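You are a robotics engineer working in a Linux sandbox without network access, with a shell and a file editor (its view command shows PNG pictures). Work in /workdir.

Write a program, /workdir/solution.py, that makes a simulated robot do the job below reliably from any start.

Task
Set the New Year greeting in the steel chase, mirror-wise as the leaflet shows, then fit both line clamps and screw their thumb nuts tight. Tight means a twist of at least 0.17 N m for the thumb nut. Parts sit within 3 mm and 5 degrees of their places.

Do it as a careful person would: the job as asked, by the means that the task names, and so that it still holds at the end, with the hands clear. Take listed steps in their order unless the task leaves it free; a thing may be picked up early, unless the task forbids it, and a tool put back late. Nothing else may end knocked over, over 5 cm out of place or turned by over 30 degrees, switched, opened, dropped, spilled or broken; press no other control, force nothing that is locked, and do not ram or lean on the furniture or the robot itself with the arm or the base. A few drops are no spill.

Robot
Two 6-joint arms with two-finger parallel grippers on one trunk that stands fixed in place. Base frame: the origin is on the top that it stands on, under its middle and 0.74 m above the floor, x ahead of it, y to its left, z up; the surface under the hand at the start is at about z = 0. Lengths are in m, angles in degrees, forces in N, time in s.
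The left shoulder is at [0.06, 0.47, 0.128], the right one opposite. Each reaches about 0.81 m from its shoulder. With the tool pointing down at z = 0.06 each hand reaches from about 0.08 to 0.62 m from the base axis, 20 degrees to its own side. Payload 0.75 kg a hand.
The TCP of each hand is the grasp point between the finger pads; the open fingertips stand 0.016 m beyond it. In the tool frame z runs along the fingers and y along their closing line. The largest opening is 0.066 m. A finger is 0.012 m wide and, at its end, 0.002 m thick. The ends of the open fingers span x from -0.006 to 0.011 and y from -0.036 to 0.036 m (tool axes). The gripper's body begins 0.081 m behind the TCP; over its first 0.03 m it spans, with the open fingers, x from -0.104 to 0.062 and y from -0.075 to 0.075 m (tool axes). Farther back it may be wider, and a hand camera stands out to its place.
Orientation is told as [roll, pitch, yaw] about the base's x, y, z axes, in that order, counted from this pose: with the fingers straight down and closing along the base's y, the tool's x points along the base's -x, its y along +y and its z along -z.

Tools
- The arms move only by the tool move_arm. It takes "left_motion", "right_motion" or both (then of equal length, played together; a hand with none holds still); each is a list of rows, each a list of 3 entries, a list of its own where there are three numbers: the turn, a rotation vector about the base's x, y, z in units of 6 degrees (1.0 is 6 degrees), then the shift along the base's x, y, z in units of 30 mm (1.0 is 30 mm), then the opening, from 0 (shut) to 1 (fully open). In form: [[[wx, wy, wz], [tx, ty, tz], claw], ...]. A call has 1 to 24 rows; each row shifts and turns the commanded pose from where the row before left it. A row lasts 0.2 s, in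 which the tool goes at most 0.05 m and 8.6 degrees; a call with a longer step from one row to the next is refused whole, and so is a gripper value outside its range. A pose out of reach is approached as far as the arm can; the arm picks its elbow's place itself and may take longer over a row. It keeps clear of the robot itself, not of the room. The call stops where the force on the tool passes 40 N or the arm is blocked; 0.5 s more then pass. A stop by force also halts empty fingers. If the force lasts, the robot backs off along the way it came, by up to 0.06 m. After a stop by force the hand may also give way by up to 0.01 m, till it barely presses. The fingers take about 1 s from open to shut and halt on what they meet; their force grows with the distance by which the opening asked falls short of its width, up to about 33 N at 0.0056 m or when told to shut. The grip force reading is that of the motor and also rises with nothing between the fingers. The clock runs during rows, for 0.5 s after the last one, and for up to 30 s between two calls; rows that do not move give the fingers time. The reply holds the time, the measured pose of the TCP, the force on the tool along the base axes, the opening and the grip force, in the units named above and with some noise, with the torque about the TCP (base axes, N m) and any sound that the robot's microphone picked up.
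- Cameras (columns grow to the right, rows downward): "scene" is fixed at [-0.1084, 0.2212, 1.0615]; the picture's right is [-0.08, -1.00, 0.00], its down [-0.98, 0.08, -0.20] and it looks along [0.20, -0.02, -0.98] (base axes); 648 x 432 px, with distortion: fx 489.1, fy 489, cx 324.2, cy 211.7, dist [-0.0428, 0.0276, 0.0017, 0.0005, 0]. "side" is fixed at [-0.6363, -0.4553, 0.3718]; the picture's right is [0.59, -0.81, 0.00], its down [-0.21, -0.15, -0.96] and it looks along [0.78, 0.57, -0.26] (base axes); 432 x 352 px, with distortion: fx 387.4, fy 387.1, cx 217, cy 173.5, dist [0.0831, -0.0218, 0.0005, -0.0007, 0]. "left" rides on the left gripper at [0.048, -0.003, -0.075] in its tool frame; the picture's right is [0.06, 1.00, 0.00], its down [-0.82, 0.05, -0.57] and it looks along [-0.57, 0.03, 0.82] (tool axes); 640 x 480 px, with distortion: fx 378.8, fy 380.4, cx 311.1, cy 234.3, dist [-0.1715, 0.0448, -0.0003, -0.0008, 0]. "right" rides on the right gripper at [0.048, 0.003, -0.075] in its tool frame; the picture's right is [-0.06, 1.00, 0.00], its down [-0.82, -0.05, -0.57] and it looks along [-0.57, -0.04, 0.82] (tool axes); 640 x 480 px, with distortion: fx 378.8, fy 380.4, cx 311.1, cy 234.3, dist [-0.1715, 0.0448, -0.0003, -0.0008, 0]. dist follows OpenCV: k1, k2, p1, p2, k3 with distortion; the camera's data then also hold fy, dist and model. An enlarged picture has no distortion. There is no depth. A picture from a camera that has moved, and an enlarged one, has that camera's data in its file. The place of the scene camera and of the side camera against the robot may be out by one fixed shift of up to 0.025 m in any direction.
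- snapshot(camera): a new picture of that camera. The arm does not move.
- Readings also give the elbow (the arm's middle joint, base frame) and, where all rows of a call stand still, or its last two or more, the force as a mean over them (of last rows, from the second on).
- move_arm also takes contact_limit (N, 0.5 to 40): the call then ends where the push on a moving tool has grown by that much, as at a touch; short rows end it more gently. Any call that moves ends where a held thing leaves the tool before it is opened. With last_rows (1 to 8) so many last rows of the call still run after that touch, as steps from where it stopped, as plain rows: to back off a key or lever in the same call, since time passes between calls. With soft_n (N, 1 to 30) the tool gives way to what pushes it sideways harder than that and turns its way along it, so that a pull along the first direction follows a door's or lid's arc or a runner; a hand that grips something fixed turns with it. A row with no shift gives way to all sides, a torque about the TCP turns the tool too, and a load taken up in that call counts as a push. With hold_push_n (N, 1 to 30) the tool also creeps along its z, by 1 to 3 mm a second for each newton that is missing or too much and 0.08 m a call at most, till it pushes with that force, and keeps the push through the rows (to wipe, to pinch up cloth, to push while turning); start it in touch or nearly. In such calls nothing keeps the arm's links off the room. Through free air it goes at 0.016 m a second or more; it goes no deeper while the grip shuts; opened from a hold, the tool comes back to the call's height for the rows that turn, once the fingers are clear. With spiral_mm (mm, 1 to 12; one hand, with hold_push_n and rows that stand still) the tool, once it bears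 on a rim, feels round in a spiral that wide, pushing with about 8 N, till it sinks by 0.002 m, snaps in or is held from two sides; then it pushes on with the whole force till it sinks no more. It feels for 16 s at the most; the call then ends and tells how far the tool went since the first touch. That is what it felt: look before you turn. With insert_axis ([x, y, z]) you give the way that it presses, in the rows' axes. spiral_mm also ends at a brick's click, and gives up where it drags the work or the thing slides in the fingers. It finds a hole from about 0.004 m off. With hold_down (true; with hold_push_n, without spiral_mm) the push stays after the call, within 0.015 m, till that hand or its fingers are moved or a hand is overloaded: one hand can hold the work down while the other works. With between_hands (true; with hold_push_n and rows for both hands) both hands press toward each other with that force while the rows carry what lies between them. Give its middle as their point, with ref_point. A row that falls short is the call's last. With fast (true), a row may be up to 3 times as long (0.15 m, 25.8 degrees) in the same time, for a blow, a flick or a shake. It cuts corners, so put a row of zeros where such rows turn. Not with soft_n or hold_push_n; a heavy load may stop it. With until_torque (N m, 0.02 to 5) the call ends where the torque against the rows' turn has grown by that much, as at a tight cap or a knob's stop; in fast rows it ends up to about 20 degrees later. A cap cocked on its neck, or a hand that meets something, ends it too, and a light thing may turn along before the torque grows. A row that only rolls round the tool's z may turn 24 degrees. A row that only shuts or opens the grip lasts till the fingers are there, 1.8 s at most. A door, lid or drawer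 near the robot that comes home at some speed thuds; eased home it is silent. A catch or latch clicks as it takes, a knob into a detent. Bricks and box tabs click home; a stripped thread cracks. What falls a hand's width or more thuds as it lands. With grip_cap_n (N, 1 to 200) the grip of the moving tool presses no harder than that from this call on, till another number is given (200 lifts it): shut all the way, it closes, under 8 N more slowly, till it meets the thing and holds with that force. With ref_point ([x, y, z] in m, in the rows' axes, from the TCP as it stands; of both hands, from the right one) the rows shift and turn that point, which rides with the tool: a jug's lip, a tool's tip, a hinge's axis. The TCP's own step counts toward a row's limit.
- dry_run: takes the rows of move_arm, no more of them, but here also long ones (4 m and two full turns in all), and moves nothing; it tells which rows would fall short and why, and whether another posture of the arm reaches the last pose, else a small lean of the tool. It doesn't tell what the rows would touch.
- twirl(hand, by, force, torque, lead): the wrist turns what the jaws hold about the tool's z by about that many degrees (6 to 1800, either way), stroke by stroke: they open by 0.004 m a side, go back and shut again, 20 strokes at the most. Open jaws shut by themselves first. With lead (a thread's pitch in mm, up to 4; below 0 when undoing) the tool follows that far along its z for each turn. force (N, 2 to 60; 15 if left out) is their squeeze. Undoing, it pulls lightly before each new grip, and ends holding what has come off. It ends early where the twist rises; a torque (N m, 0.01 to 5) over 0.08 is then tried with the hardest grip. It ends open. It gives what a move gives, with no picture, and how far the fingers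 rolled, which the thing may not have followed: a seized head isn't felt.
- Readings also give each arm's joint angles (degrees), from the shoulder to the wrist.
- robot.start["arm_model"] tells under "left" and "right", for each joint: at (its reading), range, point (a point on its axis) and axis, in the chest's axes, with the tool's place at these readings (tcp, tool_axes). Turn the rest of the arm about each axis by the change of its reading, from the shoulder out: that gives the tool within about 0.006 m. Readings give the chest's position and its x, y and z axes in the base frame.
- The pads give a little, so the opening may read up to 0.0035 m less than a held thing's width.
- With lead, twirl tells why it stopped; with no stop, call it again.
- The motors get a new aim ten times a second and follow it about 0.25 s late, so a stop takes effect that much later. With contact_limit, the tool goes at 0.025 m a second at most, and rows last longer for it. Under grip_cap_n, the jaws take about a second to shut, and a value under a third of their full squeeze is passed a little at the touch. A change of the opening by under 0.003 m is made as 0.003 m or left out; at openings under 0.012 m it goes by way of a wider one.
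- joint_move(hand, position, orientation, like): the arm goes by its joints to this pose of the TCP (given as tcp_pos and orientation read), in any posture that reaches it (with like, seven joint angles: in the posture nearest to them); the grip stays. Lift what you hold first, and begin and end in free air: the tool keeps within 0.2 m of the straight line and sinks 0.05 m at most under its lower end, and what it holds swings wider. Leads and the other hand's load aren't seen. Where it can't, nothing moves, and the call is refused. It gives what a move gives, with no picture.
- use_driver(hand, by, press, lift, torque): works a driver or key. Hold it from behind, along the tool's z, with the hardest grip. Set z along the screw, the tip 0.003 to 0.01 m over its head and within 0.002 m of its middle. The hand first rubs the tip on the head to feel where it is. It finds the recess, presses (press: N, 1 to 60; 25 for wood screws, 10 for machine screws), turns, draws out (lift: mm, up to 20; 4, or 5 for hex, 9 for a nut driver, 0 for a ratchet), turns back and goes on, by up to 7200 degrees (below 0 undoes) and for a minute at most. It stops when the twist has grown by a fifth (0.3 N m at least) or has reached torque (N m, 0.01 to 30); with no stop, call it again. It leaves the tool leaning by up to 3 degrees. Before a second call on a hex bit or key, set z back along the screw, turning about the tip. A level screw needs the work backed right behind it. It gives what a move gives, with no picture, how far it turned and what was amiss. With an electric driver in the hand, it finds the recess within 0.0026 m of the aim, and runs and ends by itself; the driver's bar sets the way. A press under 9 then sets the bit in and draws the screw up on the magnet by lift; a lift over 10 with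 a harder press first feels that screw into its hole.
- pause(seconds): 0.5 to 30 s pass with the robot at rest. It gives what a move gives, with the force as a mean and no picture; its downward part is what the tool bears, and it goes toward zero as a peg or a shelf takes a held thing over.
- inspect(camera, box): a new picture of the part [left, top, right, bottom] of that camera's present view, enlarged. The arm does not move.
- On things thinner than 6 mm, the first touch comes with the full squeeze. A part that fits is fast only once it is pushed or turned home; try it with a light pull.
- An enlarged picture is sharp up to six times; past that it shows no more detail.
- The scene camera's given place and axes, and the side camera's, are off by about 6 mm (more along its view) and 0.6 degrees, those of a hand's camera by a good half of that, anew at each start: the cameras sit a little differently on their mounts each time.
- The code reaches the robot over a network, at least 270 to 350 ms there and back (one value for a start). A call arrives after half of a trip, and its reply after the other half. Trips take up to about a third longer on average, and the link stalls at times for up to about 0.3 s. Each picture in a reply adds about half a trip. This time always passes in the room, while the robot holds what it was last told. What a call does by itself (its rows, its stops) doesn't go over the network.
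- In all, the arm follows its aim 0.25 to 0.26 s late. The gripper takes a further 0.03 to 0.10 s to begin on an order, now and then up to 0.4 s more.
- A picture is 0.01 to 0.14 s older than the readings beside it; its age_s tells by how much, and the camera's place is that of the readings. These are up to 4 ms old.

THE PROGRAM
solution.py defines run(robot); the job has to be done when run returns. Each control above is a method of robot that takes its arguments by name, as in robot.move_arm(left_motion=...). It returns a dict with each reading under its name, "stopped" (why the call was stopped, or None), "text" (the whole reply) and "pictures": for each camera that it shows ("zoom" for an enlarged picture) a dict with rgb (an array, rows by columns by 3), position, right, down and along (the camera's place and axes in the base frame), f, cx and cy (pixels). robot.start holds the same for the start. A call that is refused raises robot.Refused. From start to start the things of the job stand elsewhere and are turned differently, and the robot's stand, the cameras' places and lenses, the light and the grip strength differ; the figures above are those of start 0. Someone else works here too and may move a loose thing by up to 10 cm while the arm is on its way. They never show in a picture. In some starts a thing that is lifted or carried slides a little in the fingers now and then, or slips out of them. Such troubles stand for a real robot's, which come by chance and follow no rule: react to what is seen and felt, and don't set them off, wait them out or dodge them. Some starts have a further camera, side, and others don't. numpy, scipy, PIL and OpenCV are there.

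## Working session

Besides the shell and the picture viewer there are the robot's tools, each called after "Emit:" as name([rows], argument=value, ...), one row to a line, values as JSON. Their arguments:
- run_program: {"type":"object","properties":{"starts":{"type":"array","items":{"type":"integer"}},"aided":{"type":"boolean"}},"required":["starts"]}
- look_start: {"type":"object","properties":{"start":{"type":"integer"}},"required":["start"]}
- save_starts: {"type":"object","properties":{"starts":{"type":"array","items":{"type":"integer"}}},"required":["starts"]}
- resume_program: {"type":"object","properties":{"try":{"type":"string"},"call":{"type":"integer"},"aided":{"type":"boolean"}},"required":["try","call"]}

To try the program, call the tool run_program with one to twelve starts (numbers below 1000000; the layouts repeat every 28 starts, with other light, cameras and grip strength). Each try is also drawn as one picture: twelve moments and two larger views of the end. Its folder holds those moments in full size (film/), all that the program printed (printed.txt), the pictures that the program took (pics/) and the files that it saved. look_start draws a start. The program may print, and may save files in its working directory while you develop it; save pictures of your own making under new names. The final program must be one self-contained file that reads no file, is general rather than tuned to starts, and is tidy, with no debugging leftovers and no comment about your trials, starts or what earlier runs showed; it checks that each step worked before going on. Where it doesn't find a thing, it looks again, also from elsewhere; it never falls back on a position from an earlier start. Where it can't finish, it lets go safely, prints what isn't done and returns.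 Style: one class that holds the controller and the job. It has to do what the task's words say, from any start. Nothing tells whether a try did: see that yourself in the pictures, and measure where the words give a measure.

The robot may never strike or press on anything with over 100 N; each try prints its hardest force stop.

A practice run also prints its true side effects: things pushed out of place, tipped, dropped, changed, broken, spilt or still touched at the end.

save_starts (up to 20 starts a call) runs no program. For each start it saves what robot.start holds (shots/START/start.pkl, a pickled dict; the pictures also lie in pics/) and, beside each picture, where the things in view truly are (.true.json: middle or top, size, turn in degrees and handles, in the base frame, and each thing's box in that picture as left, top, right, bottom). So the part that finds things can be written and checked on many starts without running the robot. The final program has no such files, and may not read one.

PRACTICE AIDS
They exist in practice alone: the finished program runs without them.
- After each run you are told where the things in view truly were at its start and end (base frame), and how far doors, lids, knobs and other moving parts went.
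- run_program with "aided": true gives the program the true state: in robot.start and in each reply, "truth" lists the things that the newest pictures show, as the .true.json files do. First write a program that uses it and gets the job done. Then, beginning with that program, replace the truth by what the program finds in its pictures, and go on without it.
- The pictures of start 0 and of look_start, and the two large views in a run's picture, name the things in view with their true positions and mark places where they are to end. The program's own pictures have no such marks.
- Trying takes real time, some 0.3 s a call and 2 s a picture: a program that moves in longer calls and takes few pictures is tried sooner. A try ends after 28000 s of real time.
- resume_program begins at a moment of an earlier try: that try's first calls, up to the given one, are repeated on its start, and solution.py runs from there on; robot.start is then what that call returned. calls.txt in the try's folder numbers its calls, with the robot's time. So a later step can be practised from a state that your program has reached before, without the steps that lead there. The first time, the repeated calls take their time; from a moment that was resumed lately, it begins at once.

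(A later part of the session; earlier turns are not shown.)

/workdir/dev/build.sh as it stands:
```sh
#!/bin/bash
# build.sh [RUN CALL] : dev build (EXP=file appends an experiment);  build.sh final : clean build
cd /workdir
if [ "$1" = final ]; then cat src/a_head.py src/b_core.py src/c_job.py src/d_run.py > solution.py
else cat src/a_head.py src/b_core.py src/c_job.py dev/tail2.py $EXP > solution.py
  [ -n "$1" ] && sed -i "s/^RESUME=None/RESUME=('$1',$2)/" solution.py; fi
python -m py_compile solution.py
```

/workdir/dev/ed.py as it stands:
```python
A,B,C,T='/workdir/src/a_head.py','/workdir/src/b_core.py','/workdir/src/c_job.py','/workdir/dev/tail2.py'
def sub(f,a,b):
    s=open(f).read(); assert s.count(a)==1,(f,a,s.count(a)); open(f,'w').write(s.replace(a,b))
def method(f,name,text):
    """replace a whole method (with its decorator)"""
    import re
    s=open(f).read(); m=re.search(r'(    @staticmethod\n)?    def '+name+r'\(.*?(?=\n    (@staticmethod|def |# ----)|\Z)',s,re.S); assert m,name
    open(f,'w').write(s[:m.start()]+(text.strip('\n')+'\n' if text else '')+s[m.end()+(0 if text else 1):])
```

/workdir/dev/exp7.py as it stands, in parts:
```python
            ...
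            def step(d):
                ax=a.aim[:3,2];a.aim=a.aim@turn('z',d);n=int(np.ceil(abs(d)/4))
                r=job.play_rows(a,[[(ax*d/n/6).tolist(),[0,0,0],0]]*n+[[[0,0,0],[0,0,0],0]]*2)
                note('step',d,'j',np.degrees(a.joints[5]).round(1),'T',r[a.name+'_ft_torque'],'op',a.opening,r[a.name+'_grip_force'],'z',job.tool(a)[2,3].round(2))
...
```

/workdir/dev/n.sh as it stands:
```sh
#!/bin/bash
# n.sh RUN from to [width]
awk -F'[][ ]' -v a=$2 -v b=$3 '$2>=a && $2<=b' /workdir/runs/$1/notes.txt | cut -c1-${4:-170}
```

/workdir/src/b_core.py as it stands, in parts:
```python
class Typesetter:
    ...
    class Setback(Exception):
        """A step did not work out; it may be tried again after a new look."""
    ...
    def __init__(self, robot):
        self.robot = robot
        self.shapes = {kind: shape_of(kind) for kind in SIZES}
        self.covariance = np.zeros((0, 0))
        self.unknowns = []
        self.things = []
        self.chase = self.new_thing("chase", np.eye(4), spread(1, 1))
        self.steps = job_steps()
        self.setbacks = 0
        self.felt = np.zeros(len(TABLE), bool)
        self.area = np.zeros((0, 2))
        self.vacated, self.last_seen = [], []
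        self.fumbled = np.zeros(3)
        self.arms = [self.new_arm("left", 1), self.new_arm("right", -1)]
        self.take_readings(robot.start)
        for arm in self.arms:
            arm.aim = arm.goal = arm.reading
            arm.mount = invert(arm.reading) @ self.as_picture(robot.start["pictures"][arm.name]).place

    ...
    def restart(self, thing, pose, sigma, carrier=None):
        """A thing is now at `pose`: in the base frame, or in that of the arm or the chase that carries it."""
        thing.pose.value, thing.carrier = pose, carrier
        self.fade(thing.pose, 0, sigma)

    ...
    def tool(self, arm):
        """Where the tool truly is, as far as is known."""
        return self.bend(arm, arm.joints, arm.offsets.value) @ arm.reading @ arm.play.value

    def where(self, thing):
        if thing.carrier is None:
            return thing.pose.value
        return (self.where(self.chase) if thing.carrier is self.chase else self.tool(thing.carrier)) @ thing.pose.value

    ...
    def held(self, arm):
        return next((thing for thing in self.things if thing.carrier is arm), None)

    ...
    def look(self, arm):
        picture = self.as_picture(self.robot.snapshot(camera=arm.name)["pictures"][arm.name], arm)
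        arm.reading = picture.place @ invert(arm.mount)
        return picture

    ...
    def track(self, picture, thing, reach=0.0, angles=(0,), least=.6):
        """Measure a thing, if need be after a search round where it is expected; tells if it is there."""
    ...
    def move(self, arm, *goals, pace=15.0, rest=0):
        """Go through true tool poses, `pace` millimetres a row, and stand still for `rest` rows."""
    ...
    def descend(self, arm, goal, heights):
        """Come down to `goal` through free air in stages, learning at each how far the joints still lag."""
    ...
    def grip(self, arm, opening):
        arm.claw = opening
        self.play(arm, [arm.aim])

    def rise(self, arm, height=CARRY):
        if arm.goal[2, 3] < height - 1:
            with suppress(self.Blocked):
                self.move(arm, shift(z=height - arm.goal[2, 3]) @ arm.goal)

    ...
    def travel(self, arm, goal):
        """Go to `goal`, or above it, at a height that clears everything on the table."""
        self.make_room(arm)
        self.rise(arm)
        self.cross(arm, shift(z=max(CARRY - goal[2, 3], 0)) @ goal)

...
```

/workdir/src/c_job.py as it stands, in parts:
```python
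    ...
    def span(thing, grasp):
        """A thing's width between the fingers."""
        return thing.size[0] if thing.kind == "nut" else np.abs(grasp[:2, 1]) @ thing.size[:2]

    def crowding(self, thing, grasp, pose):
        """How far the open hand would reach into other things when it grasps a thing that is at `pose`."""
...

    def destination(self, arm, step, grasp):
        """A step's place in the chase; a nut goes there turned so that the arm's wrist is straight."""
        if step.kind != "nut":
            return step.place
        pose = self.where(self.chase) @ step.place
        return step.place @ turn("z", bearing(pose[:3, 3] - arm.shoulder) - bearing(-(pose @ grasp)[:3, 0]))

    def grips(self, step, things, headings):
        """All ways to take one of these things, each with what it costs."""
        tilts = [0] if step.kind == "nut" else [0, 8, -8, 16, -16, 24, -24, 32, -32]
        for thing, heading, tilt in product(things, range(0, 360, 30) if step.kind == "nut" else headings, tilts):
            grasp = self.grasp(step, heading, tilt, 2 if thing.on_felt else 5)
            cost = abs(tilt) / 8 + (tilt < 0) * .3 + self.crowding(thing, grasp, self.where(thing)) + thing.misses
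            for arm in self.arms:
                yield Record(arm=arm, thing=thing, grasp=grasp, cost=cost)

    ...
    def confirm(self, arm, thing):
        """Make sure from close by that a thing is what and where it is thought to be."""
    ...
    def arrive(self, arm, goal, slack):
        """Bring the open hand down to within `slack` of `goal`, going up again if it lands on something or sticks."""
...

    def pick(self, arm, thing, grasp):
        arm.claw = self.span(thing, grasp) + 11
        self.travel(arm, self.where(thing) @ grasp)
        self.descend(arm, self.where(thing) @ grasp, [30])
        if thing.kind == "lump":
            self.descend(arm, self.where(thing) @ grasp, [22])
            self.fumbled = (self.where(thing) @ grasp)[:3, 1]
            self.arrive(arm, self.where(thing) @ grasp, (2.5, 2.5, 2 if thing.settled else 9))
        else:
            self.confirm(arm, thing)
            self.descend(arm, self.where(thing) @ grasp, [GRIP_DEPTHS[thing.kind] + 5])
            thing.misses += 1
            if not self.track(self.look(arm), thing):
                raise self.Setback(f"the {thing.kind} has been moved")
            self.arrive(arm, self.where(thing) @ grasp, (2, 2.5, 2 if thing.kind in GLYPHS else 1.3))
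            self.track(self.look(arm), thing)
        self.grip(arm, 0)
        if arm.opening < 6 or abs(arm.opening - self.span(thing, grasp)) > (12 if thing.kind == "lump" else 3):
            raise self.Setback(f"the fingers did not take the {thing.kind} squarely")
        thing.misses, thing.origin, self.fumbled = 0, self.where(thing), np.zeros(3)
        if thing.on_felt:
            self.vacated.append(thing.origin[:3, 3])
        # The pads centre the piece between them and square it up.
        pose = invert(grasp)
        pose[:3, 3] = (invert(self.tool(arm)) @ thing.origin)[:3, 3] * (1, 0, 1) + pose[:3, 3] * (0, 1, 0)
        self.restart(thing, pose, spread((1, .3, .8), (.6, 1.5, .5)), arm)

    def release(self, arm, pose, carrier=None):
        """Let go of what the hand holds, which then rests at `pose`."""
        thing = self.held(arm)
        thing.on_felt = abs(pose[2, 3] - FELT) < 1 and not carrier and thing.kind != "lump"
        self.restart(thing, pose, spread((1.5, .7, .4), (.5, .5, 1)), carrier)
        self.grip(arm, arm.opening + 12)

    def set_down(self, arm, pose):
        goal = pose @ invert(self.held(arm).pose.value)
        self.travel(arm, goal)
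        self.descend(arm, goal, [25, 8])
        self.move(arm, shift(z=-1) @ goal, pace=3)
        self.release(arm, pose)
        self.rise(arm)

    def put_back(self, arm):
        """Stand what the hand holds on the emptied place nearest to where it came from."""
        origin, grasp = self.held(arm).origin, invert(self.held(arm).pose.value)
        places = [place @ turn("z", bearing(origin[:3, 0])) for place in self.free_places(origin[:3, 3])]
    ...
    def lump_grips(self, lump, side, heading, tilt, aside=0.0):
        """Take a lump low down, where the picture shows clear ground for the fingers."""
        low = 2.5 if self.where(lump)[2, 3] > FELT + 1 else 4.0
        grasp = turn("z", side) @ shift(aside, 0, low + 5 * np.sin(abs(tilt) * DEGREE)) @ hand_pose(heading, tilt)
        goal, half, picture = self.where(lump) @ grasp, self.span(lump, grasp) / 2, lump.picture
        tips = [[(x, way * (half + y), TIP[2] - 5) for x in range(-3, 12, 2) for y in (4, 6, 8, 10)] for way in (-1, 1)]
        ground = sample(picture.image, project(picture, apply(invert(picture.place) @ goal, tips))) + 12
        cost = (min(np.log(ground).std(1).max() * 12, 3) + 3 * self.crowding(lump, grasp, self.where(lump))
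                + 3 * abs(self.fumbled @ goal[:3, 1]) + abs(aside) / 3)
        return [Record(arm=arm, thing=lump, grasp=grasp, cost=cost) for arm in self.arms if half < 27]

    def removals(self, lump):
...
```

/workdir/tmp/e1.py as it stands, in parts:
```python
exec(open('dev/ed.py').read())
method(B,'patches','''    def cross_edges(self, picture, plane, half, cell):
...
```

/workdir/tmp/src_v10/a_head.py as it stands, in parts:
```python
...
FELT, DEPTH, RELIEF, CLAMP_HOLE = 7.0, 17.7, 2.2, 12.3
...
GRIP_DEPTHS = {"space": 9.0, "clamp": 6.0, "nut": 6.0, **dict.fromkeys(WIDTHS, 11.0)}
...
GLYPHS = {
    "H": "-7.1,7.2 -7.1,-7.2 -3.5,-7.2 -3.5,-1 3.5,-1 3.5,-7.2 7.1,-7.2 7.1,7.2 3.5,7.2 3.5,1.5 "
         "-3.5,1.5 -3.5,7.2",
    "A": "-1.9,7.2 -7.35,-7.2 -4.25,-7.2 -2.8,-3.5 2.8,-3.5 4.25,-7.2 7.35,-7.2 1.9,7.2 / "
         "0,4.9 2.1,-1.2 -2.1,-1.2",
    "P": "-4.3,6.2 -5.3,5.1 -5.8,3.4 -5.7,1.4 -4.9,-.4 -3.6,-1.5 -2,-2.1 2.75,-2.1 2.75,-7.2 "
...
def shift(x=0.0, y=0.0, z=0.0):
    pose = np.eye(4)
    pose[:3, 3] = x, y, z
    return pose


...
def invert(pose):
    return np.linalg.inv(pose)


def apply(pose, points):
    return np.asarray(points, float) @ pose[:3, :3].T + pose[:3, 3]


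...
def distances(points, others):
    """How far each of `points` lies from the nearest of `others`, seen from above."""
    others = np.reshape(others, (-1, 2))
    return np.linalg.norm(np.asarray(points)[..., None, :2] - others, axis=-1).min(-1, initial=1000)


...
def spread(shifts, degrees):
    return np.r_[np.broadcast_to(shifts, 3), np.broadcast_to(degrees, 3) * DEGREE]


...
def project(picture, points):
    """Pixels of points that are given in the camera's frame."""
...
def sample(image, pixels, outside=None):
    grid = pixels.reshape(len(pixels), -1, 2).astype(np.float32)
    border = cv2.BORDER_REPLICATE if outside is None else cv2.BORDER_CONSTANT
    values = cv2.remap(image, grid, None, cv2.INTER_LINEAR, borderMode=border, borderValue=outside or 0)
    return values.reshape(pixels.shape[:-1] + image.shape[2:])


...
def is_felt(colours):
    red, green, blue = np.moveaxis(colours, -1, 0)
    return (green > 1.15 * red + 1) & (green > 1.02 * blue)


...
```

View /workdir/tmp/m.png

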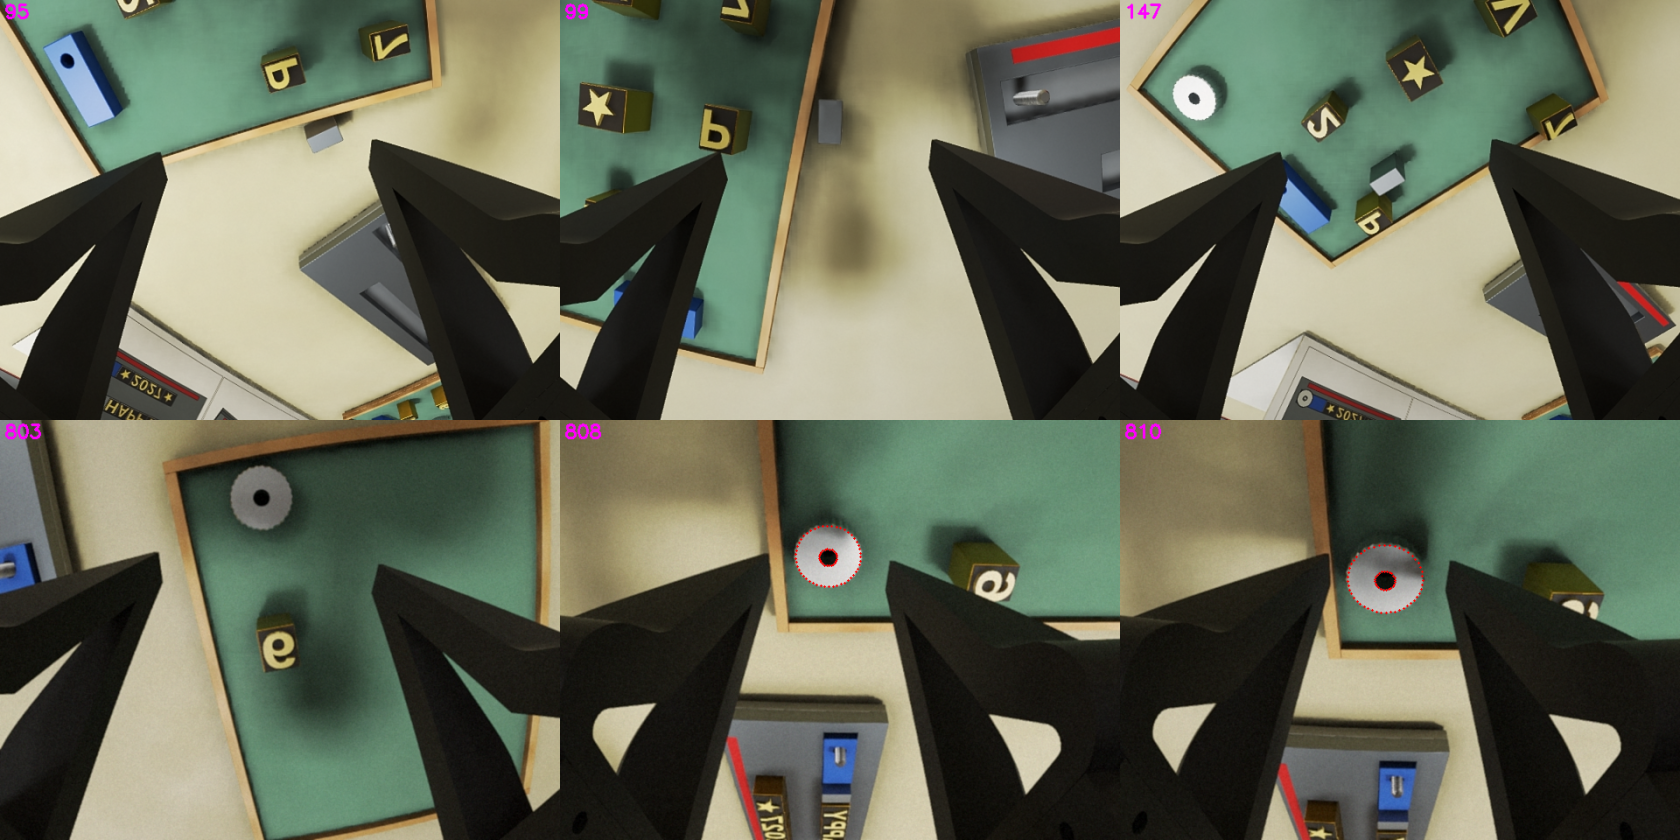

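```bash
cd /workdir; python - <<'E'
exec(open('dev/ed.py').read())
sub(B,'''        self.vacated, self.last_seen = [], []
        self.fumbled = np.zeros(3)
''','''        self.vacated, self.last_seen, self.fumbled = [], [], []
''')
sub(C,'''            cost = abs(tilt) / 8 + (tilt < 0) * .3 + self.crowding(thing, grasp, self.where(thing)) + thing.misses
''','''            cost = abs(tilt) / 8 + (tilt < 0) * .3 + self.crowding(thing, grasp, self.where(thing)) + thing.misses
            cost += (step.kind == "nut") * self.wariness(self.where(thing) @ grasp)
''')
sub(C,'''    def destination(self, arm, step, grasp):''','''    def wariness(self, goal):
        """What speaks against closing the fingers along a line on which they have just failed."""
        return sum(3 * (line @ goal[:3, 1]) ** 4 for line in self.fumbled[-3:])

    def destination(self, arm, step, grasp):''')
method(C,'pick','''    def pick(self, arm, thing, grasp):
        arm.claw = self.span(thing, grasp) + 11
        self.travel(arm, self.where(thing) @ grasp)
        self.descend(arm, self.where(thing) @ grasp, [30])
        if thing.kind == "lump":
            self.descend(arm, self.where(thing) @ grasp, [22])
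            slack = 2.5, 2.5, 2 if thing.settled else 9
        else:
            self.confirm(arm, thing)
            self.descend(arm, self.where(thing) @ grasp, [GRIP_DEPTHS[thing.kind] + 5])
            slack = 2, 2.5, 3 if thing.misses > 1 else 2 if thing.kind in GLYPHS else 1.3
            thing.misses += 1
            if not self.track(self.look(arm), thing):
                raise self.Setback(f"the {thing.kind} has been moved")
        self.fumbled.append(arm.goal[:3, 1])
        self.arrive(arm, self.where(thing) @ grasp, slack)
        if thing.kind != "lump":
            self.track(self.look(arm), thing)
        self.grip(arm, 0)
        if arm.opening < 6 or abs(arm.opening - self.span(thing, grasp)) > (12 if thing.kind == "lump" else 3):
            raise self.Setback(f"the fingers did not take the {thing.kind} squarely")
        thing.misses, thing.origin, self.fumbled = 0, self.where(thing), []
        if thing.on_felt:
            self.vacated.append(thing.origin[:3, 3])
        # The pads centre the piece between them and square it up.
        pose = invert(grasp)
        pose[:3, 3] = (invert(self.tool(arm)) @ thing.origin)[:3, 3] * (1, 0, 1) + pose[:3, 3] * (0, 1, 0)
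        self.restart(thing, pose, spread((1, .3, .8), (.6, 1.5, .5)), arm)
''')
method(C,'set_down','''    def set_down(self, arm, pose):
        """Stand what the hand holds at a pose; a place where it meets something is not tried again."""
        goal, vacated = pose @ invert(self.held(arm).pose.value), self.vacated
        self.travel(arm, goal)
        self.vacated = [place for place in vacated if distances(place, pose[:2, 3]) > 5]
        self.descend(arm, goal, [25, 8])
        self.move(arm, shift(z=-1) @ goal, pace=3)
        self.vacated = vacated
        self.release(arm, pose)
        self.rise(arm)
''')
sub(C,'''        ground = sample(picture.image, project(picture, apply(invert(picture.place) @ goal, tips))) + 12
        cost = (min(np.log(ground).std(1).max() * 12, 3) + 3 * self.crowding(lump, grasp, self.where(lump))
                + 3 * abs(self.fumbled @ goal[:3, 1]) + abs(aside) / 3)
''','''        ground = sample(picture.image, project(picture, apply(invert(picture.place) @ goal, tips)))
        over_rim = is_felt(ground).mean(1).max() * (self.where(lump)[2, 3] < FELT - 1)
        cost = (min(np.log(ground + 12).std(1).max() * 12, 3) + 3 * self.crowding(lump, grasp, self.where(lump))
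                + 6 * over_rim + self.wariness(goal) + abs(aside) / 3)
''')
E
grep -n fumbled src/*.py dev/*.py; dev/n.sh 045_start1046 370 1140 150 | grep -E "DROP|LUMP|plan .* lump|SETBACK" | head -40
```

```text
src/b_core.py:21:        self.vacated, self.last_seen, self.fumbled = [], [], []
src/c_job.py:223:        return sum(3 * (line @ goal[:3, 1]) ** 4 for line in self.fumbled[-3:])
src/c_job.py:341:        self.fumbled.append(arm.goal[:3, 1])
src/c_job.py:348:        thing.misses, thing.origin, self.fumbled = 0, self.where(thing), []
[371 562s]  LUMP Y [139.2 215.6] none true Y [132. 220.  19.] tilt 0
[409 612s] DROP space [-120.2  -10.2]
[411 615s] SETBACK the space slipped out
[419 627s]  LUMP space [113.8 108.5] none true space [115. 111.  26.] tilt 0
[469 678s]  LUMP space [-41.1 -23.8] none true A [152.  -2.  20.] tilt 0
[555 844s]  LUMP space [323.6 224.1] none true clamp [185. 251.  13.] tilt 0
[577 883s] SETBACK the left arm does not get there
[619 927s]  LUMP space [-75.8 -20. ] none true P [147.  29.  20.] tilt 0
[671 1034s]  LUMP space [369.4 -15.5] none true space [158. -33.  18.] tilt 0
[727 1138s]  LUMP space [113.3 108.2] [113.5 108.   16.   93.6] [ 9.8 17.7] true space [115. 111.  26.] tilt 0
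[728 1138s]  plan left lump cost 2.1 head -90 tilt 0 [117.  108.2] -> [130.1 218.3   7. ] J [ 0. 54. 85.] [ 0. 47. -0.]
[745 1166s]  LUMP space [130.1 218.3] none true space [131. 221.  17.] tilt 0
[803 1247s] SETBACK the 7 slipped out
[811 1258s]  LUMP 7 [  97.9 -190.2] [  97.2 -188.     7.    76.8] [22.  18.3] true 7 [  97. -185.   14.] tilt 90
[812 1258s]  plan right lump cost 2.3 head -0 tilt 0 [  98.  -184.6] -> [ 102.8 -168.5    7. ] J [ 0. 48.  6.] [ -0.  49. -89.]
[830 1292s]  LUMP 7 [ 102.8 -168.5] [ 102.3 -168.2    7.    -8.5] [23.  18.2] true 7 [ 103. -165.   14.] tilt 90
[836 1302s]  plan right lump cost 2.6 head -0 tilt 35 [ 113.9 -170. ] -> [  95.1 -162.5   18.3] J [37. 63. 45.] [  60.   53. -133.]
[856 1342s]  LUMP 7 [  95.1 -162.5] none true 7 [ 104. -163.   19.] tilt 0
[1037 1596s] DROP nut [-123.3   27.4]
[1039 1599s] SETBACK the nut slipped out
[1061 1632s] SETBACK the left arm does not get there
[1065 1638s] SETBACK the left arm does not get there
[1066 1638s]  LUMP nut [26.6 -5.2] none true 0 [110.   0.  20.] tilt 0
[1105 1660s]  LUMP nut [-14.7   5.1] none true 7 [105.  27.  20.] tilt 0
[1124 1699s] SETBACK the left arm does not get there
[1127 1703s] SETBACK the left arm does not get there
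[1130 1708s] SETBACK the left arm does not get there
```

```bash
cd /workdir; dev/build.sh; rm -rf runs/04[123]_*/pics; df -h /workdir | tail -1
```

```text
/dev/vda        252G  4.1G   78G   5% /
```

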